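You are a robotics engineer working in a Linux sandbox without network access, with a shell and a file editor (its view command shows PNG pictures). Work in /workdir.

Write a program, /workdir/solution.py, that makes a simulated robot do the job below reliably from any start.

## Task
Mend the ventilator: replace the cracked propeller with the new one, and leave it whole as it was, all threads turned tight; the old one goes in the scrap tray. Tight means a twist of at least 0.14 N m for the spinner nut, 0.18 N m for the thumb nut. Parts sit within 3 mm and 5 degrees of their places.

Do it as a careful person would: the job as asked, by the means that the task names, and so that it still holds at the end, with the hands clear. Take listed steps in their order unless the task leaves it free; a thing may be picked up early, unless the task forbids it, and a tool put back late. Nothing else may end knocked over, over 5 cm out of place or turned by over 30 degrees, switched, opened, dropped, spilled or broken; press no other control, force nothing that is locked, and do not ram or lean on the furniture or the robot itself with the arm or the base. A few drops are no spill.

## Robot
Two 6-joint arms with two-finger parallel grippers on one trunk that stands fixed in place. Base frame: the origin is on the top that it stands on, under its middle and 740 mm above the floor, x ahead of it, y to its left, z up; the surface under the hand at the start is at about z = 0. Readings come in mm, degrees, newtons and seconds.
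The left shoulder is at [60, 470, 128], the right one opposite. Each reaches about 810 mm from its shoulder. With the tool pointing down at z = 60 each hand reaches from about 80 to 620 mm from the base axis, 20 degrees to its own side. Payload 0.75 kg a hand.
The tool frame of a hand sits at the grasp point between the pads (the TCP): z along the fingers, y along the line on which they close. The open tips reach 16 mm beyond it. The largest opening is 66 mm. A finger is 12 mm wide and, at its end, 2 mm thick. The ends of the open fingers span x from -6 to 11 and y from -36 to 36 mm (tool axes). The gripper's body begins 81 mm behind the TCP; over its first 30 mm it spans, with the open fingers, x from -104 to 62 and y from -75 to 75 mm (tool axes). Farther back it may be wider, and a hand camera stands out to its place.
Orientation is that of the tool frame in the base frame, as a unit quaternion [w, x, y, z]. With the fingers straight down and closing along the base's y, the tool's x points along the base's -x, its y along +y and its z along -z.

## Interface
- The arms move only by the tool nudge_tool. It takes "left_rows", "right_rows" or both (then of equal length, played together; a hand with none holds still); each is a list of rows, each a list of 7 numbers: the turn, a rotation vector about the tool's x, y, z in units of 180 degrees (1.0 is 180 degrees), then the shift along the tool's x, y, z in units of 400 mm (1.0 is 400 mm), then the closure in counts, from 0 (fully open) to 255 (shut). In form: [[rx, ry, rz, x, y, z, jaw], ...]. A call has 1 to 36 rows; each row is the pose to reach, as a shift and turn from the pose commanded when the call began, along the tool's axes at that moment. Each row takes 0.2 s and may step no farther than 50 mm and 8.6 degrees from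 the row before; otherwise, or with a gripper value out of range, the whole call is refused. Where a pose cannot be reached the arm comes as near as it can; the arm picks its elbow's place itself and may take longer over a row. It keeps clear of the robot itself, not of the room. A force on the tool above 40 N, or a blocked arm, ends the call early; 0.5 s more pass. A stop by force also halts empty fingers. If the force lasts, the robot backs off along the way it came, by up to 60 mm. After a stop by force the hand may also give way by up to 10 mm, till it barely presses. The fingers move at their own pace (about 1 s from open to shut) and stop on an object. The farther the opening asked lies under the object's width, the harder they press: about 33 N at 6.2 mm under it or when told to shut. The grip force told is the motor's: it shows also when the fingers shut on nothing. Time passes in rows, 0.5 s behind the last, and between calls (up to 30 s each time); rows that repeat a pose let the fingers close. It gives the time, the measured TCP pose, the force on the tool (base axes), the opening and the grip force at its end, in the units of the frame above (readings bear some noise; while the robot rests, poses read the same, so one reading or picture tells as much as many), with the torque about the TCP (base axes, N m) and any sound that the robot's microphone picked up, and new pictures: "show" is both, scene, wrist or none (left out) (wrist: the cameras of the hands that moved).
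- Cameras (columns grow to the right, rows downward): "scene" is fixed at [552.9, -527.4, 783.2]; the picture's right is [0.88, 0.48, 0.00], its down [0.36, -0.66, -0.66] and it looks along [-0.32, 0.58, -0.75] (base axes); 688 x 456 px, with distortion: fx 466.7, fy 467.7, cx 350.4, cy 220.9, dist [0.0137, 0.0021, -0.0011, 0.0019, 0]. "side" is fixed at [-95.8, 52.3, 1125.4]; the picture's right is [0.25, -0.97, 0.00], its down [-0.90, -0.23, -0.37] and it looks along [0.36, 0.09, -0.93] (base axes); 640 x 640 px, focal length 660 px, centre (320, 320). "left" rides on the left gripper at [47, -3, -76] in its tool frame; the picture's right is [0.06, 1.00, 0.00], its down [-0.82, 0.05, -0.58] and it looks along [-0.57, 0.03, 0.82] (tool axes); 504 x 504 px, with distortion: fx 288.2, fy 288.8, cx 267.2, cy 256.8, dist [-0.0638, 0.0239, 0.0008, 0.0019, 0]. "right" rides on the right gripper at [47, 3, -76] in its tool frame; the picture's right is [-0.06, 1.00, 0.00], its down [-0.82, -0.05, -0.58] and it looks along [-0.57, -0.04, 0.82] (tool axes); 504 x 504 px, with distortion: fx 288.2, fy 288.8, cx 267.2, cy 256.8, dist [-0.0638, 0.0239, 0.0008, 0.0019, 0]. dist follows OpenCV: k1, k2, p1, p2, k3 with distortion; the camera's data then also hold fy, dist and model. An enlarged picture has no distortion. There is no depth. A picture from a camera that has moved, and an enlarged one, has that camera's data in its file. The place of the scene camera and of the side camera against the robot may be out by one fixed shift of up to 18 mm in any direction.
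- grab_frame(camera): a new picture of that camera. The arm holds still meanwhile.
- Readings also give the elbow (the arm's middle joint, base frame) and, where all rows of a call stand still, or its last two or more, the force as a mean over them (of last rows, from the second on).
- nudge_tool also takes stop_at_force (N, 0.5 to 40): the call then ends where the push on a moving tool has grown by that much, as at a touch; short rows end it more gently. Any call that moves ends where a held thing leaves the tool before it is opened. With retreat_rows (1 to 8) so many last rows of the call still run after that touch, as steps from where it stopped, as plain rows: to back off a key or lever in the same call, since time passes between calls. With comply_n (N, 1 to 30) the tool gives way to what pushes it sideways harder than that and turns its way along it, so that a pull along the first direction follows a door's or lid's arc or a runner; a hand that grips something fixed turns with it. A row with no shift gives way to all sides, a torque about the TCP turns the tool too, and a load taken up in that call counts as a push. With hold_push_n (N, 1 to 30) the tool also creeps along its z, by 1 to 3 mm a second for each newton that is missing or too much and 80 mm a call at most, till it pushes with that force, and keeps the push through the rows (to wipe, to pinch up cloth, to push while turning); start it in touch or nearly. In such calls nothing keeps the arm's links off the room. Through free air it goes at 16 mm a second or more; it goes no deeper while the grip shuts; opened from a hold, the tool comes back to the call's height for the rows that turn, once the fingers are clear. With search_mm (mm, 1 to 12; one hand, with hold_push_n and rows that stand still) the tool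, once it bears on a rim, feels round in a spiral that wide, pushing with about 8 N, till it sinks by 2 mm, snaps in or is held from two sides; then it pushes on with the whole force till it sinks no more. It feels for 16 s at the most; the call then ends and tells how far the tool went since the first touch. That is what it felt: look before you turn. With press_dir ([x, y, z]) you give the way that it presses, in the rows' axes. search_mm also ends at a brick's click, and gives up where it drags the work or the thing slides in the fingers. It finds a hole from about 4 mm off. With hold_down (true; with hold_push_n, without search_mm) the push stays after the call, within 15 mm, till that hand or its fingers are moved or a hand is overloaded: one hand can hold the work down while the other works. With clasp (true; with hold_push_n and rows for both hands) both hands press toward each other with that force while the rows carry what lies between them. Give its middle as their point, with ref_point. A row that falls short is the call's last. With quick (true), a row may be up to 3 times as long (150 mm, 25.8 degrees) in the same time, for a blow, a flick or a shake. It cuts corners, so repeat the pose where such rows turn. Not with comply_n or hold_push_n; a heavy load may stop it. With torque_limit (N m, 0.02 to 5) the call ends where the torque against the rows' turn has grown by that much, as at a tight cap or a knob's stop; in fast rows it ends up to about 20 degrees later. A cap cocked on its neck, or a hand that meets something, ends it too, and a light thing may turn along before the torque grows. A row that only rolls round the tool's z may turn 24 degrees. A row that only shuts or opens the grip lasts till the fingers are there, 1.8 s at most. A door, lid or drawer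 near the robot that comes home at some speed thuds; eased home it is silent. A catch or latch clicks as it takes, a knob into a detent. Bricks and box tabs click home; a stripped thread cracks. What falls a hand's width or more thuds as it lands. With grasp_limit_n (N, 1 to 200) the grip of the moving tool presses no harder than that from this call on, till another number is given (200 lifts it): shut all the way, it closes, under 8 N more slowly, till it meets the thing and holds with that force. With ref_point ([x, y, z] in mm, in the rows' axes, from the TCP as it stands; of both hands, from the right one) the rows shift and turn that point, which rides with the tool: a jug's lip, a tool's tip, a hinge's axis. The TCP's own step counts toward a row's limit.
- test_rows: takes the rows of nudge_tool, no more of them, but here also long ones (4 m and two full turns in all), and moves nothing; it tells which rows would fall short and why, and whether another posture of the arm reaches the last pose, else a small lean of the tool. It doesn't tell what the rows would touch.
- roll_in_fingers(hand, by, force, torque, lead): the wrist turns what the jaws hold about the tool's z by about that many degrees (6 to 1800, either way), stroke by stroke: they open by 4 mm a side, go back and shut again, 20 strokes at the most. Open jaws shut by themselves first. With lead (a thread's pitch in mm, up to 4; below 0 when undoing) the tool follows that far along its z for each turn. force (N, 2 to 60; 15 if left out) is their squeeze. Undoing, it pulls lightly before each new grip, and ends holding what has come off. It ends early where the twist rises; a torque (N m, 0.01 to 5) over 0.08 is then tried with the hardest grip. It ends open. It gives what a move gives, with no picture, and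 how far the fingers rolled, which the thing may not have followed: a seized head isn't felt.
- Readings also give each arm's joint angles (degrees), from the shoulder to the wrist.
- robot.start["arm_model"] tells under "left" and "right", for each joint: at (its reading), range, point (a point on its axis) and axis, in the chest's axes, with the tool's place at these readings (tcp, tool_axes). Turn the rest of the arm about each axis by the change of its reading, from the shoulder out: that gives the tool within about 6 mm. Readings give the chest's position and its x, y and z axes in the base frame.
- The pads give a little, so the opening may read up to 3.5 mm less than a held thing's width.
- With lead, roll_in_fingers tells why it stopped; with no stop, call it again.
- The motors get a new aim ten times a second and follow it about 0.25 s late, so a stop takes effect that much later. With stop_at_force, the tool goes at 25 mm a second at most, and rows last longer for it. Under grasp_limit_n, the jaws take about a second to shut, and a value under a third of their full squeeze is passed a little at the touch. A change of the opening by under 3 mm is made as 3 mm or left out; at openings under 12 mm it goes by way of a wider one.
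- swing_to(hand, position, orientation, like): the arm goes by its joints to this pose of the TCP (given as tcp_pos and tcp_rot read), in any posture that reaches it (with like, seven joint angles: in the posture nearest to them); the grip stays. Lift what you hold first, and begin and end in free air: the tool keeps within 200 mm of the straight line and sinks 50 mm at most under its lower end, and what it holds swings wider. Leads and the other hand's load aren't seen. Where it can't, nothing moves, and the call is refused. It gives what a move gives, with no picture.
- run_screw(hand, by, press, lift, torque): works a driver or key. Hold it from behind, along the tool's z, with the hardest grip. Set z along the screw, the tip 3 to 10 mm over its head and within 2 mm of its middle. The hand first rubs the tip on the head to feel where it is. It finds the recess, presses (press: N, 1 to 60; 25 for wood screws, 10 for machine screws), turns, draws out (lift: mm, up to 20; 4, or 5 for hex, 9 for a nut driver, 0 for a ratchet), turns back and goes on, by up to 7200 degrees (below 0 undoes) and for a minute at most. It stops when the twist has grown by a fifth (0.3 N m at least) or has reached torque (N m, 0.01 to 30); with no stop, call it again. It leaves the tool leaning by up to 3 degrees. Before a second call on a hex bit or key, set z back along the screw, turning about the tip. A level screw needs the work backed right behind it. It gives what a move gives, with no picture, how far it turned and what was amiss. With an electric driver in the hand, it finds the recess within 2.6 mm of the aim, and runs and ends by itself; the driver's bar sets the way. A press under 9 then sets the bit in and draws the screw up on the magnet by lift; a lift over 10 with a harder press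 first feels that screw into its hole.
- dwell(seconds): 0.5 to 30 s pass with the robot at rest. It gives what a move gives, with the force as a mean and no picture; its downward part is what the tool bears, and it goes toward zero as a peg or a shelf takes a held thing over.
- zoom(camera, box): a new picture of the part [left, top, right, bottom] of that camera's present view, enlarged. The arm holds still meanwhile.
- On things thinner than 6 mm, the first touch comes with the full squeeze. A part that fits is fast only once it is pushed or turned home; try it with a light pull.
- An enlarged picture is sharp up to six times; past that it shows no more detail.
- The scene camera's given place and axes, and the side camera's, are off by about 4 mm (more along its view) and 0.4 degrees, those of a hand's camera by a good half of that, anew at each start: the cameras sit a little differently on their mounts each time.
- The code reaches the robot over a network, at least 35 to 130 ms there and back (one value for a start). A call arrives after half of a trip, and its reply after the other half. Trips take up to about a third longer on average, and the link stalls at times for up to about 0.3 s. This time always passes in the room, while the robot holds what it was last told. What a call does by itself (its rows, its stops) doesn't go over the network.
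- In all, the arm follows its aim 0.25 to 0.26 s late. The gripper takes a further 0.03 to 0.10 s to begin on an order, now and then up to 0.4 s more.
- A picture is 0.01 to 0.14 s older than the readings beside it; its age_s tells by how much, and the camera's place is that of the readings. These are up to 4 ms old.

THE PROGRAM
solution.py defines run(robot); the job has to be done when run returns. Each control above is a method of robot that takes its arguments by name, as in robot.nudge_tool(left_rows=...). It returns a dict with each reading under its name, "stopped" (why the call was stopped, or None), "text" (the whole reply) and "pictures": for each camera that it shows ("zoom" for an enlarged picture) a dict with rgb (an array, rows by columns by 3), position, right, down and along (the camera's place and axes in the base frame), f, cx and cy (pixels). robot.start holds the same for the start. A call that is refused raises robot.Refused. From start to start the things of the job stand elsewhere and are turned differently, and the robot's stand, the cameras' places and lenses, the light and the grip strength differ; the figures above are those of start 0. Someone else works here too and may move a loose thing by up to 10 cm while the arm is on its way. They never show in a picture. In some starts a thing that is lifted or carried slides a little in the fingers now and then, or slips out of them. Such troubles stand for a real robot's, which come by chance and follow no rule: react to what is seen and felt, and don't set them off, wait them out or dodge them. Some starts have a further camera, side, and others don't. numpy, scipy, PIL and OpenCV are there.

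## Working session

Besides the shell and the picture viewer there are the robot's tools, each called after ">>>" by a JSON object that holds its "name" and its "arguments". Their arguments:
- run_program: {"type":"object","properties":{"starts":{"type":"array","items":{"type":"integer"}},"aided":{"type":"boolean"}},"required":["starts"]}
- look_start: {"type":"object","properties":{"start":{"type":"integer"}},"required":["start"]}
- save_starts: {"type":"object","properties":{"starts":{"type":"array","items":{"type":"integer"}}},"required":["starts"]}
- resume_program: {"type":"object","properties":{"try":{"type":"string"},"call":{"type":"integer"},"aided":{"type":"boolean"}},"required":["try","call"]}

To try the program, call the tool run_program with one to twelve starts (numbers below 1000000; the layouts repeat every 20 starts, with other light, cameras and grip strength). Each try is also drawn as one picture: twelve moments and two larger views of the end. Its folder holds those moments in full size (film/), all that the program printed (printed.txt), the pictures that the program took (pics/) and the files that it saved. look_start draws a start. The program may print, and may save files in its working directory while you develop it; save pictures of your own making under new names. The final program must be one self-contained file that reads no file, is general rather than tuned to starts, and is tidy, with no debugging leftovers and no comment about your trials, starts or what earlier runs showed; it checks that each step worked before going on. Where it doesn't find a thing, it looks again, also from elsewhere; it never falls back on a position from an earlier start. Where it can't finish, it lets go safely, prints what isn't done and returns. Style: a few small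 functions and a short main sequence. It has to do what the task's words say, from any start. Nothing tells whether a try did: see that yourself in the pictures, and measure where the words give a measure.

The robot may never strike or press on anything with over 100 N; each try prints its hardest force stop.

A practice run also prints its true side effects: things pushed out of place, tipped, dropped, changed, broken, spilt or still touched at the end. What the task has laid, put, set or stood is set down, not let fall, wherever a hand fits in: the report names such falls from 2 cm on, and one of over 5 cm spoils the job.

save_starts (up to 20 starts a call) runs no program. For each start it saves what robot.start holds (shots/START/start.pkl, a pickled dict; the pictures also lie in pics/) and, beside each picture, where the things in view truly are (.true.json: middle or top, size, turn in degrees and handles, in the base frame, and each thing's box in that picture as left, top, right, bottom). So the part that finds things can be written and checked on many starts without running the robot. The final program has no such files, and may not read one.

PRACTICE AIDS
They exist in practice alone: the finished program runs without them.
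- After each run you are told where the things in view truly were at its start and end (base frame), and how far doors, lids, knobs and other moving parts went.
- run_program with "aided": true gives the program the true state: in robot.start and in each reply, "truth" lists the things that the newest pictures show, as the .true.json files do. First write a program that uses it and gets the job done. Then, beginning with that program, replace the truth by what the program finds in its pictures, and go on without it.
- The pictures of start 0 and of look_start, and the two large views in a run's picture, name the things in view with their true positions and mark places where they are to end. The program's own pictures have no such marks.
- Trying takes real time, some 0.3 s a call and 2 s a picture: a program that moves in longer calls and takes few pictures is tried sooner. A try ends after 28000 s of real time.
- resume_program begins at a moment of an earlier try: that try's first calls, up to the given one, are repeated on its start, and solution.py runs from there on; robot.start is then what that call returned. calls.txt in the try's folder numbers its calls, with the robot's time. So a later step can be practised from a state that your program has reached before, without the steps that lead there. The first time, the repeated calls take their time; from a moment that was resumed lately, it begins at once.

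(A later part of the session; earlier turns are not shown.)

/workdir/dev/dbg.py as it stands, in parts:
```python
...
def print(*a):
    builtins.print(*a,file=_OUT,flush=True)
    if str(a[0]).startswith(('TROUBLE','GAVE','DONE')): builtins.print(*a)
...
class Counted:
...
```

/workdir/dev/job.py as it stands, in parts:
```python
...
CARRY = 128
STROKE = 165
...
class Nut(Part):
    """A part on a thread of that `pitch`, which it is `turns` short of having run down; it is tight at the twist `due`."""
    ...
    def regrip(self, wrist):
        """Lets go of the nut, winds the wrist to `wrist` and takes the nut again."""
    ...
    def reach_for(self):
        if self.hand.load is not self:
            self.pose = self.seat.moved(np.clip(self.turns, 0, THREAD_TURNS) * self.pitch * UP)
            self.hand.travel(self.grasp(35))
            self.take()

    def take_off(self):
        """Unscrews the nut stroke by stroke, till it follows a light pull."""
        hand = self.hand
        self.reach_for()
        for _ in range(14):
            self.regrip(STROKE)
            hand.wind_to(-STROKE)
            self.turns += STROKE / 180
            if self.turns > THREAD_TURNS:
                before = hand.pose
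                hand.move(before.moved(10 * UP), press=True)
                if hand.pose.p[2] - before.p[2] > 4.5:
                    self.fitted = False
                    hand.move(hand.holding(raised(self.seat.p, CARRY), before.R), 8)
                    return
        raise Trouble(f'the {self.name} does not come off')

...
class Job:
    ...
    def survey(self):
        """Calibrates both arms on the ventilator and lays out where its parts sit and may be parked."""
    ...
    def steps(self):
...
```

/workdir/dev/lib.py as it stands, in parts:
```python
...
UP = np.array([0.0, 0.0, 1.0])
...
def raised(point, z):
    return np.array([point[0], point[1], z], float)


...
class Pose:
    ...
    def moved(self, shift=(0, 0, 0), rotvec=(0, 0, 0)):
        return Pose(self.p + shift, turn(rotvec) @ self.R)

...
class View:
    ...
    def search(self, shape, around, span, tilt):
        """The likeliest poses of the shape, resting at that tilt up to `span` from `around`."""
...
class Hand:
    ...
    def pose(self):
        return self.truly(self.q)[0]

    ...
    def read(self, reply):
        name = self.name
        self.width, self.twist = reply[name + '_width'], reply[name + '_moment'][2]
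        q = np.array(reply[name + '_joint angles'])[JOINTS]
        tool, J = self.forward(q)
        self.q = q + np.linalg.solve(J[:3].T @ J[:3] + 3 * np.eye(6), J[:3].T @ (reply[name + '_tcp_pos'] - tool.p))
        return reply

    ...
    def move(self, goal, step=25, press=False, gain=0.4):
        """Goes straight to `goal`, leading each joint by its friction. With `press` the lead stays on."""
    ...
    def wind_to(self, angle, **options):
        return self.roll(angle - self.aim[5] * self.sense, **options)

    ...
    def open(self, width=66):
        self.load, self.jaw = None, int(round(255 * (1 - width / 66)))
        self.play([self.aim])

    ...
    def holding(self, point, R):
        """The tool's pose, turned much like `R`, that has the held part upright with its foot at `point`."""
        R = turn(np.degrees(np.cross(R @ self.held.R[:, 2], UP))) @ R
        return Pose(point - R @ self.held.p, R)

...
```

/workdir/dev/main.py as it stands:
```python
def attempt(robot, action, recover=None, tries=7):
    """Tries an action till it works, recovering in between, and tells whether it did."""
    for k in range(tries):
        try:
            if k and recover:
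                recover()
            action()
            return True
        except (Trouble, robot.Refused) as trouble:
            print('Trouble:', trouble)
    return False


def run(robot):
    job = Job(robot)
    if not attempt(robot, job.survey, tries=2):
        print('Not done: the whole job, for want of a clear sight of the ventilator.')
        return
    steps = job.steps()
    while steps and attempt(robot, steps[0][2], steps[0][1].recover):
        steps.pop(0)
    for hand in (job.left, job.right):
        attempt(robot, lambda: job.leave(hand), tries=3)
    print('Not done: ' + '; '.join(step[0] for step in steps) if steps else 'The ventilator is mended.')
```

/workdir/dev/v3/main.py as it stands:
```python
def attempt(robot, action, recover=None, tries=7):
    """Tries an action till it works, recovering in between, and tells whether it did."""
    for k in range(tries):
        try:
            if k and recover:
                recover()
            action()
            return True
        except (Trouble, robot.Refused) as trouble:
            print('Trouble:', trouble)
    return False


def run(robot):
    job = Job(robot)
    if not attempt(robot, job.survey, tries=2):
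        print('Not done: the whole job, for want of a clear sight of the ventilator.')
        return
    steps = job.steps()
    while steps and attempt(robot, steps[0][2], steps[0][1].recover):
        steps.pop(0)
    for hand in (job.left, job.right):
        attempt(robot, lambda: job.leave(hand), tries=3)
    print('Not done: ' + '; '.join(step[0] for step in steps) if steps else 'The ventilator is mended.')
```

```bash
cd /workdir; cat dev/dbg.py dev/e17.py dev/g.sh dev/stats.py; ls runs | tail -30
```

```text
import pickle, base64, zlib
np.set_printoptions(precision=2, suppress=True, linewidth=220)
import builtins
_OUT=open('dbg.txt','w')
def print(*a):
    builtins.print(*a,file=_OUT,flush=True)
    if str(a[0]).startswith(('TROUBLE','GAVE','DONE')): builtins.print(*a)
LOG=[]; TAG=['']; CALLS=[0]; LAST=[None]
class Counted:
    def __init__(s,robot): s._r=robot
    def __getattr__(s,n):
        a=getattr(s._r,n)
        if n in ('start','Refused'): return a
        def f(**k):
            CALLS[0]+=1
            LAST[0]=a(**k); return LAST[0]
        return f
SEEN=set()
def freeze(o):
    if isinstance(o,Counted): return ('@robot',)
    if isinstance(o,Shape): return ('@shape',_names()[id(o)])
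    if type(o).__name__ in ('Pose','Hand','Job','Part','Nut','Panel','Propeller'):
        if id(o) in SEEN: return ('@obj',type(o).__name__,id(o),None)
        SEEN.add(id(o)); return ('@obj',type(o).__name__,id(o),{k:freeze(v) for k,v in o.__dict__.items()})
    if isinstance(o,dict): return {k:freeze(v) for k,v in o.items() if k not in ('pictures','truth','arm_model')}
    if isinstance(o,list): return [freeze(v) for v in o]
    if isinstance(o,np.ndarray): return ('@arr',o.tolist())
    if isinstance(o,np.generic): return o.item()
    return o
def thaw(o,robot,seen):
    if isinstance(o,tuple) and o and o[0]=='@robot': return robot
    if isinstance(o,tuple) and o and o[0]=='@shape': return globals()[o[1]]
    if isinstance(o,tuple) and o and o[0]=='@arr': return np.array(o[1])
    if isinstance(o,tuple) and o and o[0]=='@obj':
        if o[2] not in seen:
            x=seen[o[2]]=object.__new__(globals()[o[1]]); x.__dict__.update(thaw(o[3],robot,seen))
        return seen[o[2]]
    if isinstance(o,dict): return {k:thaw(v,robot,seen) for k,v in o.items()}
    if isinstance(o,list): return [thaw(v,robot,seen) for v in o]
    return o
def checkpoint(tag,state):
    SEEN.clear()
    open(f'ck_{tag}.txt','w').write(base64.b64encode(zlib.compress(pickle.dumps((CALLS[0],tag,freeze(state))))).decode())
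    print('CHECKPOINT',tag,'call',CALLS[0])
def restore(robot):
    n,tag,s=pickle.loads(zlib.decompress(base64.b64decode(STATE))); CALLS[0]=n
    return tag,thaw(s,robot,{})
def record(hand,picture,view):
    LOG.append(dict(tag=TAG[0],pic=picture,hand=hand.name,q=hand.q,error=hand.error.copy(),w=hand.width,cam=(view.pose.p,view.pose.R),mount=(hand.mount.p,hand.mount.R),p=hand.pose.p,R=hand.pose.R))
def save(): pickle.dump(LOG,open('log.pkl','wb'))
def truth(r):
    t=r['truth']; t=t['things'] if isinstance(t,dict) else t
    return {x['name']:x for x in t if 'centre' in x}
def tshow(robot,*names,cam='scene'):
    r=robot.grab_frame(camera=cam)
    if 'truth' not in r: return {}
    T=truth(r)
    for n in names:
        if n in T: print('   truth',n,T[n]['centre'],'yaw',T[n]['yaw'],'tilt',T[n]['tilt'],T[n]['foot_top_z'])
    return T
def show(h,tag=''):
    r=h.reply; P=h.pose
    print(f'{tag:10s} t={r["clock"]} p',P.p,'rot',turn_of(P.R@DOWN.T),'F',h.force,'M',np.array(r[h.name+'_moment']),'w',h.width,'g',r[h.name+'_grip_force'],'q6 %.1f'%h.q[5],'a-q',h.aim-h.q,r['stopped'] or '')
def extra(r):
    for l in r['text'].split('\n'):
        if not l.startswith(('left_','right_','chest','clock','left joints','right joints')): print('   >',l)
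def snap(h,tag):
    TAG[0]=tag; v=h.look(); TAG[0]=''; return v
def other(robot,cam,tag,box=None):
    r=robot.zoom(camera=cam,box=box) if box else robot.grab_frame(camera=cam)
    LOG.append(dict(tag=tag,pic=r['pictures']['zoom' if box else cam])); return r

# ---- hooks
import time
def _hook(cls,name,before=None,after=None):
    f=getattr(cls,name)
    def g(self,*a,**k):
        if before: before(self,*a,**k)
        r=f(self,*a,**k)
        if after: after(self,r,*a,**k)
        return r
    setattr(cls,name,g)
TRUTH={}
def _look(h,view,*a):
    pic=LAST[0]['pictures'][h.name]; record(h,pic,view); LOG[-1]['tag']=TAG[0]; view.idx=len(LOG)-1
    if 'truth' in LAST[0]:
        T=truth(LAST[0]); TRUTH.clear(); TRUTH.update(T); LOG[-1]['truth']=T
    if h.load: LOG[-1]['held']=(h.load.name,h.held.p,h.held.R)
_hook(Hand,'look',after=_look)
def _names():
    return {id(v):k for k,v in globals().items() if isinstance(v,Shape)}
TN={'THUMB_NUT':'thumb nut','SPINNER':'spinner nut','PANEL':'louvre panel','NEW_PROPELLER':'propeller','OLD_PROPELLER':'cracked propeller','TRAY':'scrap tray'}
DEPTH=[0]
def _rep(kind):
    def after(v,r,shape,start,*a,**k):
        if kind=='find': DEPTH[0]-=1
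        if DEPTH[0] or shape is FINGERS: return
        n=_names()[id(shape)]; t=TRUTH.get(TN.get(n))
        ts='' if not t else f" truth {t['centre'][:2]} foot {t['foot_top_z'][0]} tilt {t['tilt']} yaw {t['yaw']}"
        if LOG: LOG[-1].setdefault('fits',[]).append((n,(start.p,start.R),r and (r.p,r.R)))
        print(f'   {kind} #{getattr(v,"idx","?")} {n}',(f'{r.p} rot {turn_of(r.R)} moved {r.p-start.p} hits {r.hits} {r.share:.2f}' if r else 'NONE')+ts)
    return after
_hook(View,'fit',after=_rep('fit')); _hook(View,'find',before=lambda *a,**k:DEPTH.__setitem__(0,DEPTH[0]+1),after=_rep('find'))
def _mv(h,r,goal,*a,**k):
    P=h.pose; print(f"  {h.name[0]} move t={h.reply['clock']} c{CALLS[0]} to {goal.p} miss {P.p-goal.p} rot {turn_of(P.R@goal.R.T)} F {h.force} w {h.width}",'PRESS' if k.get('press') else '')
_hook(Hand,'move',after=_mv)
_hook(Hand,'trim',after=lambda h,r,point,tip=(0,0,0),*a,**k:print(f"  {h.name[0]} trim c{CALLS[0]} miss {h.pose(tip)-point}"))
_hook(Hand,'roll',after=lambda h,r,d,**k:print(f"  {h.name[0]} roll {d:.0f} t={h.reply['clock']} q6 {h.q[5]:.1f} a-q {h.aim[5]-h.q[5]:.2f} Mz {h.twist} p {h.pose.p} F {h.force} w {h.width}",r or '') if h.load else None)
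_hook(Hand,'close',after=lambda h,r,part:print(f"  {h.name[0]} close {part.name} w {h.width} g {h.reply[h.name+'_grip_force']} held {h.held.p}"))
_hook(Hand,'explain',after=lambda h,r,*a,**k:print(f"  {h.name[0]} error {h.error} rise {h.rise:.2f} fan {h.fan.p} {turn_of(h.fan.R)[2]:.2f}"))
def _snd(h,r,*a,**k):
    for l in r['text'].split('\n'):
        if 'sound' in l or 'heard' in l or l.startswith('stopped') or 'out of reach' in l: print('   >>',l)

_hook(Nut,'tighten',after=lambda n,r,idle:print('  TIGHTEN',n.name,r,'idle',idle,'turns',round(n.turns,2)))
def _rd(h,r,*a): h.reply=r; h.force=np.array(r[h.name+'_force'])
_hook(Hand,'read',after=_rd)
_hook(Part,'inspect',after=lambda p,r:print('  INSPECT',p.name,None if r is None else f'{r.p-p.seat.p} tilt {r.tilt:.1f} hits {r.hits} {r.share:.2f}'))
def _h0(p): p._h=p.hand.held; DEPTH[0]=1
def _h1(p,r):
    DEPTH[0]=0; h=p.hand; a,b=h.pose@p._h,h.pose@h.held; t=TRUTH.get(TN[_names()[id(p.shape)]]); del p._h
    print(f'  HOLD #{len(LOG)-1}',p.name,'NONE' if (a.p==b.p).all() else f'moved {b.p-a.p} tilt {b.tilt:.1f} at {b.p}','' if not t else f"truth {t['centre'][:2]} foot {t['foot_top_z'][0]} tilt {t['tilt']}")
_hook(Part,'check_hold',before=_h0,after=_h1)
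for _c in (Part,Nut): _hook(_c,'slide_on',after=lambda p,r,aim:print('  SLIDE_ON',p.name,r,p.hand.foot-p.seat.p))
_hook(Hand,'read',after=_snd)
_hook(Hand,'anchor',after=lambda h,r:print('   >> ANCHOR aim-q',h.aim-h.q,'sag',h.sag))
Hand.adrift=False
_attempt=attempt
def run(robot):
    robot=Counted(robot)
    try:
        first,job=restore(robot) if STATE else ('0',Job(robot))
        if not STATE and not attempt(robot,job.survey,tries=2): print('GAVE UP survey'); return
        again=first.endswith('t'); first=int(first.split('_')[0])
        for i,(name,part,step) in list(enumerate(job.steps()))[first:]:
            TAG[0]=name; print('STEP',i,name)
            if not again: checkpoint(str(i),job)
            for k in range(7):
                try:
                    if k or again: again=False; part.recover()
                    step(); break
                except (Trouble,robot.Refused) as e:
                    print('TROUBLE',e); checkpoint(f'{i}_{k}t',job)
                    r=other(robot,'scene','trouble')
                    if 'truth' in r: print('  TRUTH',{k:(t['centre'],t['tilt']) for k,t in truth(r).items()})
            else: print('GAVE UP'); return
        job.rest(job.left)
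        print('DONE',job.left.reply['clock'])
    finally: save()
#!/bin/bash
# g.sh run [pattern]
grep -E "${2:-STEP|TROUBLE|INSPECT|HOLD|SLIDE_ON|TIGHTEN|>>|DONE|GAVE}" /workdir/runs/$1/dbg.txt | cut -c1-${3:-170}
import sys,re,glob,numpy as np
np.set_printoptions(precision=2,suppress=True,linewidth=200)
for d in sorted(glob.glob(f'/workdir/runs/{sys.argv[1]}_start*'),key=lambda s:int(s.split('start')[1])):
    T=open(d+'/dbg.txt').read().split('\n'); out=[d.split('_')[-1]]
    so=''.join(l.split()[1][0]+('+' if 'True' in l else '-') for l in T if 'SLIDE_ON' in l); out.append(so)
    for l in T:
        if 'TIGHTEN' in l: out.append(' '.join(l.split()[3:]).replace('idle ','i').replace('turns ','t'))
        m=re.search(r'HOLD #(\d+) (\w+).* moved \[(.*?)\] tilt (\S+)',l)
        if m:
            v=np.array(m[3].split(),float)
            if np.linalg.norm(v)>2.7: out.append(f'#{m[1]}{m[2]}{v}')
        if 'HOLD' in l and 'NONE' in l: out.append('NONE'+l.split()[1]+l.split()[2])
        if 'INSPECT' in l and 'None' in l: out.append('noinsp:'+l.split()[1])
        if '>>' in l and 'torque grew' not in l: out.append(l[6:70])
    g=[float(l.split(' g ')[1].split()[0]) for l in T if ' close ' in l]
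    out.append(f'grip {np.median(g):.0f}')
    print(' | '.join(out))
053_start206
053_start207
053_start208
053_start209
053_start210
053_start211
054_start210
054_start212
054_start213
054_start214
054_start215
054_start216
054_start217
054_start218
054_start219
054_start228
054_start230
054_start236
055_start216
055_start220
055_start221
055_start222
055_start223
055_start224
055_start225
055_start226
055_start227
055_start229
055_start231
055_start232
```

```bash
cd /workdir; for d in runs/055_start224 runs/055_start232; do echo == $d; grep -n -B14 -A6 "TROUBLE" $d/dbg.txt | cut -c1-200 | head -60; done
```

```text
== runs/055_start224
70-  l close thumb nut w 25.6 g 30.9 held [-0.83  0.2  19.38]
71-  l roll -330 t=148.2 q6 164.7 a-q 0.30 Mz -0.03 p [103.57  47.28 115.29] F [0.1 1.7 1.7] w 25.2 
72-  l move t=149.6 c78 to [103.57  47.28 125.29] miss [ 0.15  0.18 -6.99] rot [0.3  0.01 0.33] F [ 1.1 -4.6 -6.3] w 25.2 PRESS
73-  l move t=156.6 c82 to [103.71  47.7  117.  ] miss [ 0.16 -0.43 -1.47] rot [ 0.03 -0.12 -0.03] F [ 0.  -2.8  0. ] w 35.2 
74-  l trim c82 miss [ 0.16 -0.43 -1.47]
75-  l trim c82 miss [ 0.16 -0.43 -1.47]
76-  l close thumb nut w 25.6 g 30.2 held [-0.49  0.6  19.62]
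77-  l roll -329 t=161.2 q6 164.7 a-q 0.30 Mz -0.03 p [103.58  47.39 115.83] F [ 0.4 -2.9  0.5] w 25.2 
78-  l move t=162.6 c85 to [103.58  47.39 125.83] miss [ 0.22  0.18 -5.87] rot [0.45 0.02 0.15] F [ 1.4 -5.  -7.3] w 25.2 PRESS
79-  l move t=169.6 c89 to [103.66  47.69 117.  ] miss [ 0.12 -0.04 -0.01] rot [ 0.09 -0.29 -0.03] F [ 1.  -4.4  2. ] w 35.2 
80-  l trim c89 miss [ 0.12 -0.04 -0.01]
81-  l trim c89 miss [ 0.12 -0.04 -0.01]
82-  l close thumb nut w 25.6 g 29.6 held [-0.07  0.19 20.85]
83-   >> stopped in row 8 (left hand): the force on the tool passed its limit at 40 N (the readings are from after the stop); the commanded pose is now the measured one
84:TROUBLE the thumb nut slipped out of the fingers
85-CHECKPOINT 0_0t call 91
86-  l move t=177.1 c95 to [109.16  60.94 160.  ] miss [-2.43 -1.03 -5.93] rot [ 0.11  1.45 -0.25] F [ 0.9 -2.7  0.1] w 46.2 
87-  l move t=181.6 c98 to [103.95  47.77 160.  ] miss [-3.25 -1.99 -1.24] rot [-0.34  1.05 -0.07] F [ 0.3 -3.4  0.4] w 66.0 
88-  l move t=183.2 c99 to [103.95  47.77 146.  ] miss [-1.65 -0.74  1.05] rot [-0.6   0.53  0.07] F [-0.7  0.8 -0.5] w 66.0 
89-   fit #15 THUMB_NUT [103.93  47.6   96.45] rot [ 0.    0.   -1.01] moved [-0.02 -0.16  6.45] hits 92 1.00
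90-   fit #15 THUMB_NUT [103.93  47.6   96.45] rot [ 0.    0.   -1.01] moved [-0.02 -0.16  3.45] hits 92 1.00
== runs/055_start232
122-  l move t=267.6 c143 to [418.45 100.77  96.23] miss [-1.12  1.45 -0.67] rot [ 0.31  0.28 -0.1 ] F [-5.6  4.9 -2.8] w 40.0 
123-  l trim c144 miss [ 0.39 -0.36  0.02]
124-  l trim c144 miss [ 0.39 -0.36  0.02]
125-  l close spinner nut w 30.7 g 33.0 held [-0.63 -0.29 20.52]
126-  l roll -329 t=273.0 q6 164.0 a-q 1.00 Mz -0.03 p [418.66 100.2   97.23] F [-5.5  4.  -0.1] w 30.7 
127-  l trim c149 miss [ 0.33 -0.32 -0.24]
128-  l close spinner nut w 30.2 g 32.6 held [-0.57 -0.33 20.26]
129-  l roll -330 t=282.8 q6 164.4 a-q 0.60 Mz -0.05 p [419.29  99.57  99.13] F [ 1.1 -1.1  2.2] w 29.6 
130-  l move t=284.1 c152 to [419.29  99.57 109.13] miss [-0.71  0.52 -5.59] rot [0.3  0.3  0.38] F [-0.4  0.3 -3.3] w 29.6 PRESS
131-  l move t=291.0 c156 to [418.44 100.81  98.  ] miss [ 0.2  -0.11 -1.46] rot [ 0.   -0.05 -0.18] F [ 0.1  0.1 -0.5] w 40.6 
132-  l trim c156 miss [ 0.2  -0.11 -1.46]
133-  l trim c156 miss [ 0.2  -0.11 -1.46]
134-  l close spinner nut w 29.1 g 32.5 held [-0.31  0.1  19.04]
135-   >> stopped in row 6 (left hand): the held thing left the tool; the commanded pose is now the measured one
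136:TROUBLE the spinner nut slipped out of the fingers
137-CHECKPOINT 2_0t call 158
138-  l move t=298.6 c162 to [436.01 123.77 145.26] miss [-1.86  0.26 -4.98] rot [0.36 0.49 0.06] F [ 2.8 -2.2 -1. ] w 49.9 
139-  l move t=301.1 c164 to [434.25 124.02 160.  ] miss [-0.91  0.1   0.26] rot [-0.06  0.22  0.1 ] F [-0.9  1.4 -1.8] w 65.8 
140-  l move t=305.8 c165 to [418.43 100.74 160.  ] miss [-0.31  1.02  1.82] rot [-0.05 -0.09  0.05] F [-3.8  4.2 -2.8] w 65.8 
141-  l move t=307.6 c166 to [418.43 100.74 125.5 ] miss [0.67 0.43 3.72] rot [-0.21 -0.26  0.08] F [ 1.6 -0.8 -0.1] w 65.8 
142-   fit #21 SPINNER [418.38 100.77  77.34] rot [-0.   -0.    0.08] moved [-0.05  0.03  7.34] hits 60 0.91
--
291-STEP 6 put the louvre panel back
292-CHECKPOINT 6 call 341
293-  l move t=620.4 c343 to [417.11 101.29 160.  ] miss [-0.09  0.48 -1.08] rot [0.13 0.11 0.03] F [-2.   2.3 -2.3] w 65.5 
294-  l move t=624.8 c344 to [144.75 227.32 200.  ] miss [-2.78 -4.58  2.98] rot [-0.83 -0.79  0.08] F [ 0.3  0.9 -2. ] w 65.5 
295-   find #43 PANEL [154.57 199.01  -0.25] rot [-0.    0.07  0.17] moved [-0.09  0.   -0.25] hits 418 0.99
296-  l move t=629.8 c346 to [147.57 198.99 160.  ] miss [-1.51 -2.48 -0.94] rot [ 0.28 -0.06  0.24] F [ 1.7 -4.5  0.1] w 65.5 
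297-  l move t=631.8 c347 to [147.57 198.99 108.  ] miss [-0.39 -0.32 -0.49] rot [ 0.   -0.16  0.25] F [-0.4  0.1 -1.6] w 65.5 
298-   find #44 PANEL [154.6  199.22  -0.23] rot [ 0.03 -0.06  0.25] moved [ 0.03  0.21 -0.23] hits 301 0.93
299-  l move t=634.0 c349 to [147.53 199.16  67.76] miss [ 2.33 -0.47  1.37] rot [-0.   -0.33  0.16] F [ 1.4 -4.8  0.6] w 65.5 
300-   find #45 PANEL [154.59 199.05   0.12] rot [ 0.08 -0.01  0.31] moved [-0.01 -0.17  0.35] hits 240 0.93
301-  l move t=637.9 c352 to [147.59 198.96  38.11] miss [0.84 0.66 0.41] rot [ 0.18 -0.08 -0.14] F [ 0.9 -1.1 -2.2] w 28.6 
302-  l trim c353 miss [0.43 0.36 0.51]
303-  l close louvre panel w 13.5 g 33.1 held [-6.39 -0.25 38.61]
304-   >> stopped in row 7 (left hand): the held thing left the tool; the commanded pose is now the measured one
305:TROUBLE the louvre panel slipped out of the fingers
306-CHECKPOINT 6_0t call 355
307-  l move t=646.9 c359 to [149.75 200.28 119.76] miss [1.7  2.54 1.01] rot [-0.47  0.6  -1.39] F [ 0.6 -1.6  2.2] w 33.0 
308-  l move t=650.0 c361 to [151.42 202.82 160.  ] miss [ 0.66  1.15 -0.37] rot [-0.22  0.4  -1.57] F [ 1.1 -2.7  2.3] w 66.0 
309-  l move t=653.9 c362 to [411.43 100.73 158.  ] miss [ 0.06 -0.12 -4.45] rot [ 0.44  0.53 -1.33] F [-0.8  0.8 -0.3] w 66.0 
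310-   find #47 PANEL NONE
311-  l move t=656.2 c364 to [411.43 100.73 183.  ] miss [-0.31  0.03  0.62] rot [ 0.01  0.23 -0.94] F [-6.8  7.4 -4. ] w 66.0 
```

```bash
cd /workdir; cat > dev/pull.py <<'E'
import sys,re,glob,numpy as np
for d in sorted(glob.glob('/workdir/runs/05[345]_start*')):
    T=open(d+'/dbg.txt').read().split('\n'); out=[d.split('/')[-1]]
    step=None; rolls=0
    for i,l in enumerate(T):
        if l.startswith('STEP'):
            step=int(l.split()[1]); rolls=0
            if step in (0,2): out.append('|')
        if step in (0,2):
            if ' roll ' in l: rolls+=1
            if ' move ' in l and 'PRESS' in l and ' roll ' in T[i-1]:
                m=re.search(r'miss \[(.*?)\].* F \[(.*?)\]',l)
                z=float(m[1].split()[2]); F=float(m[2].split()[2])
                out.append(f'{rolls}:{10+z:.1f}({F:.0f})')
    print(' '.join(out))
E
python3 dev/pull.py
```

```text
053_start200 | 7:5.4(-6) | 7:7.9(-5)
053_start201 | 7:7.8(-4) | 7:8.4(-3)
053_start202 | 7:9.0(-4) | 7:8.1(-4)
053_start203 | 7:6.2(-5) | 7:6.0(-4)
053_start204 | 7:5.7(-5) | 7:7.9(-4)
053_start205 | 7:7.3(-5) | 7:8.5(-4)
053_start206 | 7:7.3(-5) | 7:7.2(-5)
053_start207 | 7:4.9(-5) | 7:5.7(-4)
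053_start208 | 7:7.1(-7) | 7:8.7(-4)
053_start209 | 7:5.3(-5) | 7:5.6(-4)
053_start210 | 7:8.2(-4) | 7:8.5(-4)
053_start211 | 7:5.8(-5) | 7:6.2(-3)
054_start210 | 7:6.0(-5) | 7:10.2(-4)
054_start212 | 7:5.7(-6) | 7:10.3(-3)
054_start213 | 7:6.1(-4) | 7:12.9(-5)
054_start214 | 7:6.8(-4) | 7:8.7(-3)
054_start215 | 7:8.7(-4) | 7:5.9(-4)
054_start216 | 7:6.0(-4) | 7:12.0(-0)
054_start217 | 7:5.2(-4) | 7:6.9(-4)
054_start218 | 7:8.8(-3) | 7:9.7(-4)
054_start219 | 7:6.3(-6) | 7:9.5(-4)
054_start228 | 7:7.7(-4) | 7:10.6(-3)
054_start230 | 7:8.7(-4) | 7:12.0(-4)
054_start236 | 7:5.4(-6) | 7:6.7(-3)
055_start216 | 7:8.4(-4) | 7:17.4(-3)
055_start220 | 7:7.3(-5) | 7:6.9(-4)
055_start221 | 7:5.8(-4) | 7:6.3(-3)
055_start222 | 7:5.9(-5) | 7:5.9(-5)
055_start223 | 7:7.3(-4) | 7:7.1(-4)
055_start224 | 7:3.0(-6) 8:4.1(-7) 9:8.8(-2) | 7:8.0(-4)
055_start225 | 7:5.8(-4) | 7:4.3(-3) 8:4.4(-4) 9:5.3(-4)
055_start226 | 7:7.2(-4) | 7:7.1(-4)
055_start227 | 7:8.2(-5) | 7:8.4(-0)
055_start229 | 7:6.5(-3) | 7:10.5(-4)
055_start231 | 7:4.0(-5) 8:5.9(-7) | 7:8.2(-4)
055_start232 | 7:7.1(-4) | 7:4.4(-3) 8:7.0(-4)
```

```bash
cd /workdir; cp -r dev/lib.py dev/job.py dev/main.py dev/v3/ ; cat > dev/e24.py <<'E'
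def take_off(self):
    hand=self.hand
    self.reach_for()
    for _ in range(14):
        self.regrip(STROKE)
        hand.wind_to(-STROKE)
        self.turns += STROKE / 180
        if self.turns>3.5:
            before=hand.pose; r=[]
            for k in range(3):
                hand.move(hand.pose.moved(10*UP),press=True)
                r.append((round(hand.pose.p[2]-before.p[2],1),float(hand.force[2])))
                if r[-1][0]>12: break
            builtins.print('PULL',self.name,round(self.turns,2),r)
            if r[-1][0]>12:
                self.fitted=False
                hand.move(hand.holding(raised(self.seat.p, CARRY), before.R), 8)
                return
Nut.take_off=take_off
def run(robot):
    robot=Counted(robot)
    job=Job(robot); job.survey()
    for i,(name,part,step) in list(enumerate(job.steps()))[:3]:
        attempt(robot,step,part.recover)
E
dev/mk.sh e24.py
```

```text
(no output)
```

>>> {"name": "run_program", "arguments": {"starts": [224,225,231,232], "aided": true}}

```text
start 224: the program ran to its end; ended at 345 s after 192 calls; force stops 0; side effects: none; picture: runs/056_start224/film.png
truly, at the start (base frame, mm): propeller middle [121.0, -186.0, 16.0], turned -105.0 degrees; louvre panel middle [207.0, 50.0, 105.0], turned -90.0 degrees; spinner nut middle [220.0, 50.0, 83.0], turned -90.0 degrees; thumb nut middle [113.0, 50.0, 100.0], turned -90.0 degrees; cracked propeller middle [221.0, 50.0, 54.0], turned -90.0 degrees; scrap tray top [320.0, -200.0, 4.0], turned -90.0 degrees; scrap tray middle [320.0, -200.0, 15.0], turned -90.0 degrees; fan leaflet middle [456.0, 418.0, 133.0], turned -106.0 degrees
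truly, at the end (base frame, mm): propeller middle [121.0, -186.0, 16.0], turned -105.0 degrees; louvre panel middle [-52.0, 204.0, 20.0], turned -89.0 degrees; spinner nut middle [212.0, 255.0, 13.0], turned -33.0 degrees; thumb nut middle [128.0, 229.0, 10.0], turned -35.0 degrees; cracked propeller middle [221.0, 50.0, 54.0], turned -90.0 degrees; scrap tray top [320.0, -200.0, 4.0], turned -90.0 degrees; fan leaflet middle [456.0, 418.0, 133.0], turned -106.0 degrees; scrap tray middle [320.0, -200.0, 15.0], turned -90.0 degrees
PULL thumb nut 3.67 [(np.float64(1.1), -23.3), (np.float64(1.6), -24.8), (np.float64(1.7), -26.1)]
PULL thumb nut 4.58 [(np.float64(2.9), -24.0), (np.float64(5.6), -27.1), (np.float64(6.5), -28.3)]
PULL thumb nut 5.5 [(np.float64(2.8), -21.4), (np.float64(3.1), -25.2), (np.float64(6.4), -21.3)]
PULL thumb nut 6.42 [(np.float64(7.5), -6.0), (np.float64(15.2), -5.3)]
PULL spinner nut 3.67 [(np.float64(0.8), -25.7), (np.float64(2.5), -25.8), (np.float64(4.2), -27.2)]
PULL spinner nut 4.58 [(np.float64(0.1), -30.0), (np.float64(0.2), -29.1), (np.float64(0.3), -29.7)]
PULL spinner nut 5.5 [(np.float64(1.4), -25.7), (np.float64(1.5), -27.3), (np.float64(1.6), -29.4)]
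PULL spinner nut 6.42 [(np.float64(10.4), -3.3), (np.float64(20.0), -4.9)]

start 225: the program ran to its end; ended at 339 s after 190 calls; force stops 0; side effects: none; picture: runs/056_start225/film.png
truly, at the start (base frame, mm): propeller middle [71.0, -181.0, 16.0], turned 35.0 degrees; louvre panel middle [257.0, 50.0, 105.0], turned -90.0 degrees; spinner nut middle [270.0, 50.0, 83.0], turned -90.0 degrees; thumb nut middle [163.0, 50.0, 100.0], turned -90.0 degrees; cracked propeller middle [271.0, 50.0, 54.0], turned -90.0 degrees; scrap tray top [370.0, -200.0, 4.0], turned -90.0 degrees; scrap tray middle [370.0, -200.0, 15.0], turned -90.0 degrees; fan leaflet middle [483.0, 399.0, 133.0], turned -103.0 degrees
truly, at the end (base frame, mm): propeller middle [71.0, -181.0, 16.0], turned 35.0 degrees; louvre panel middle [-6.0, 204.0, 20.0], turned -90.0 degrees; spinner nut middle [259.0, 254.0, 13.0], turned -144.0 degrees; thumb nut middle [175.0, 231.0, 10.0], turned -170.0 degrees; cracked propeller middle [271.0, 50.0, 54.0], turned -90.0 degrees; scrap tray top [370.0, -200.0, 4.0], turned -90.0 degrees; fan leaflet middle [483.0, 399.0, 133.0], turned -103.0 degrees; scrap tray middle [370.0, -200.0, 15.0], turned -90.0 degrees
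PULL thumb nut 3.67 [(np.float64(3.1), -15.0), (np.float64(4.1), -22.5), (np.float64(4.6), -23.4)]
PULL thumb nut 4.58 [(np.float64(2.8), -22.5), (np.float64(4.5), -26.0), (np.float64(5.3), -26.5)]
PULL thumb nut 5.5 [(np.float64(2.8), -23.2), (np.float64(4.7), -26.3), (np.float64(6.5), -26.3)]
PULL thumb nut 6.42 [(np.float64(10.0), -4.0), (np.float64(19.1), -4.5)]
PULL spinner nut 3.67 [(np.float64(0.2), -29.5), (np.float64(3.0), -25.2), (np.float64(4.7), -25.8)]
PULL spinner nut 4.58 [(np.float64(0.2), -31.2), (np.float64(0.2), -31.1), (np.float64(0.3), -29.4)]
PULL spinner nut 5.5 [(np.float64(0.2), -32.3), (np.float64(0.2), -29.8), (np.float64(0.3), -27.3)]
PULL spinner nut 6.42 [(np.float64(10.6), -4.9), (np.float64(22.0), -4.7)]

start 231: the program ran to its end; ended at 334 s after 186 calls; force stops 0; side effects: none; picture: runs/056_start231/film.png
truly, at the start (base frame, mm): propeller middle [168.0, -111.0, 16.0], turned -20.0 degrees; louvre panel middle [357.0, 100.0, 105.0], turned -90.0 degrees; spinner nut middle [370.0, 100.0, 83.0], turned -90.0 degrees; thumb nut middle [263.0, 100.0, 100.0], turned -90.0 degrees; cracked propeller middle [371.0, 100.0, 54.0], turned -90.0 degrees; scrap tray top [470.0, -150.0, 4.0], turned -90.0 degrees; scrap tray middle [470.0, -150.0, 15.0], turned -90.0 degrees
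truly, at the end (base frame, mm): propeller middle [168.0, -111.0, 16.0], turned -20.0 degrees; louvre panel middle [96.0, 207.0, 20.0], turned -90.0 degrees; spinner nut middle [359.0, 294.0, 13.0], turned -67.0 degrees; thumb nut middle [276.0, 280.0, 10.0], turned -72.0 degrees; cracked propeller middle [371.0, 100.0, 54.0], turned -90.0 degrees; scrap tray top [470.0, -150.0, 4.0], turned -90.0 degrees; fan leaflet middle [554.0, 505.0, 133.0], turned -94.0 degrees; scrap tray middle [470.0, -150.0, 15.0], turned -90.0 degrees
PULL thumb nut 3.67 [(np.float64(1.4), -23.4), (np.float64(2.0), -25.6), (np.float64(2.2), -26.7)]
PULL thumb nut 4.58 [(np.float64(0.5), -24.5), (np.float64(0.7), -26.4), (np.float64(0.8), -26.5)]
PULL thumb nut 5.5 [(np.float64(2.5), -26.3), (np.float64(5.5), -27.2), (np.float64(9.1), -22.2)]
PULL thumb nut 6.42 [(np.float64(7.6), -4.3), (np.float64(17.3), -5.8)]
PULL spinner nut 3.67 [(np.float64(0.5), -26.1), (np.float64(1.1), -26.8), (np.float64(1.6), -25.7)]
PULL spinner nut 4.58 [(np.float64(2.4), -26.8), (np.float64(6.1), -25.7), (np.float64(10.4), -19.3)]
PULL spinner nut 5.5 [(np.float64(0.2), -33.1), (np.float64(0.2), -32.6), (np.float64(0.2), -34.3)]
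PULL spinner nut 6.42 [(np.float64(9.0), -4.3), (np.float64(19.9), -3.0)]

start 232: the program ran to its end; ended at 363 s after 205 calls; force stops 0; side effects: none; picture: runs/056_start232/film.png
truly, at the start (base frame, mm): propeller middle [188.0, -45.0, 16.0], turned -70.0 degrees; louvre panel middle [407.0, 100.0, 105.0], turned -90.0 degrees; spinner nut middle [420.0, 100.0, 83.0], turned -90.0 degrees; thumb nut middle [313.0, 100.0, 100.0], turned -90.0 degrees; cracked propeller middle [421.0, 100.0, 54.0], turned -90.0 degrees; scrap tray top [520.0, -150.0, 4.0], turned -90.0 degrees; scrap tray middle [520.0, -150.0, 15.0], turned -90.0 degrees; fan leaflet middle [701.0, 286.0, 133.0], turned -87.0 degrees
truly, at the end (base frame, mm): propeller middle [188.0, -45.0, 16.0], turned -70.0 degrees; louvre panel middle [142.0, 199.0, 20.0], turned -90.0 degrees; spinner nut middle [411.0, 306.0, 13.0], turned -75.0 degrees; thumb nut middle [324.0, 279.0, 10.0], turned -70.0 degrees; cracked propeller middle [421.0, 100.0, 54.0], turned -90.0 degrees; scrap tray top [520.0, -150.0, 4.0], turned -90.0 degrees; fan leaflet middle [701.0, 286.0, 133.0], turned -87.0 degrees
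PULL thumb nut 3.67 [(np.float64(1.3), -20.6), (np.float64(2.6), -21.2), (np.float64(2.9), -23.3)]
PULL thumb nut 4.58 [(np.float64(4.4), -24.8), (np.float64(6.2), -26.0), (np.float64(8.2), -23.0)]
PULL thumb nut 5.5 [(np.float64(2.9), -22.0), (np.float64(4.3), -25.0), (np.float64(6.7), -25.6)]
PULL thumb nut 6.42 [(np.float64(7.8), -5.6), (np.float64(16.3), -4.5)]
PULL spinner nut 3.67 [(np.float64(0.2), -18.3), (np.float64(0.3), -22.5), (np.float64(0.4), -24.4)]
PULL spinner nut 4.58 [(np.float64(0.5), -23.7), (np.float64(0.6), -25.1), (np.float64(0.6), -24.5)]
PULL spinner nut 6.42 [(np.float64(9.3), -4.1), (np.float64(18.5), -4.0)]
```

```bash
cd /workdir; python3 - <<'E'
import re
p='dev/lib.py'; s=open(p).read()
s=s.replace("""        self.width, self.twist = reply[name + '_width'], reply[name + '_moment'][2]
""","""        self.width, self.pull, self.twist = reply[name + '_width'], -reply[name + '_force'][2], reply[name + '_moment'][2]
""")
open(p,'w').write(s)
p='dev/job.py'; s=open(p).read()
s=s.replace("""                if hand.pose.p[2] - before.p[2] > 4.5:
""","""                if hand.pull < 12 or hand.pose.p[2] - before.p[2] > 6:
""")
open(p,'w').write(s)
E
dev/mk.sh e17.py
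```

```text
(no output)
```

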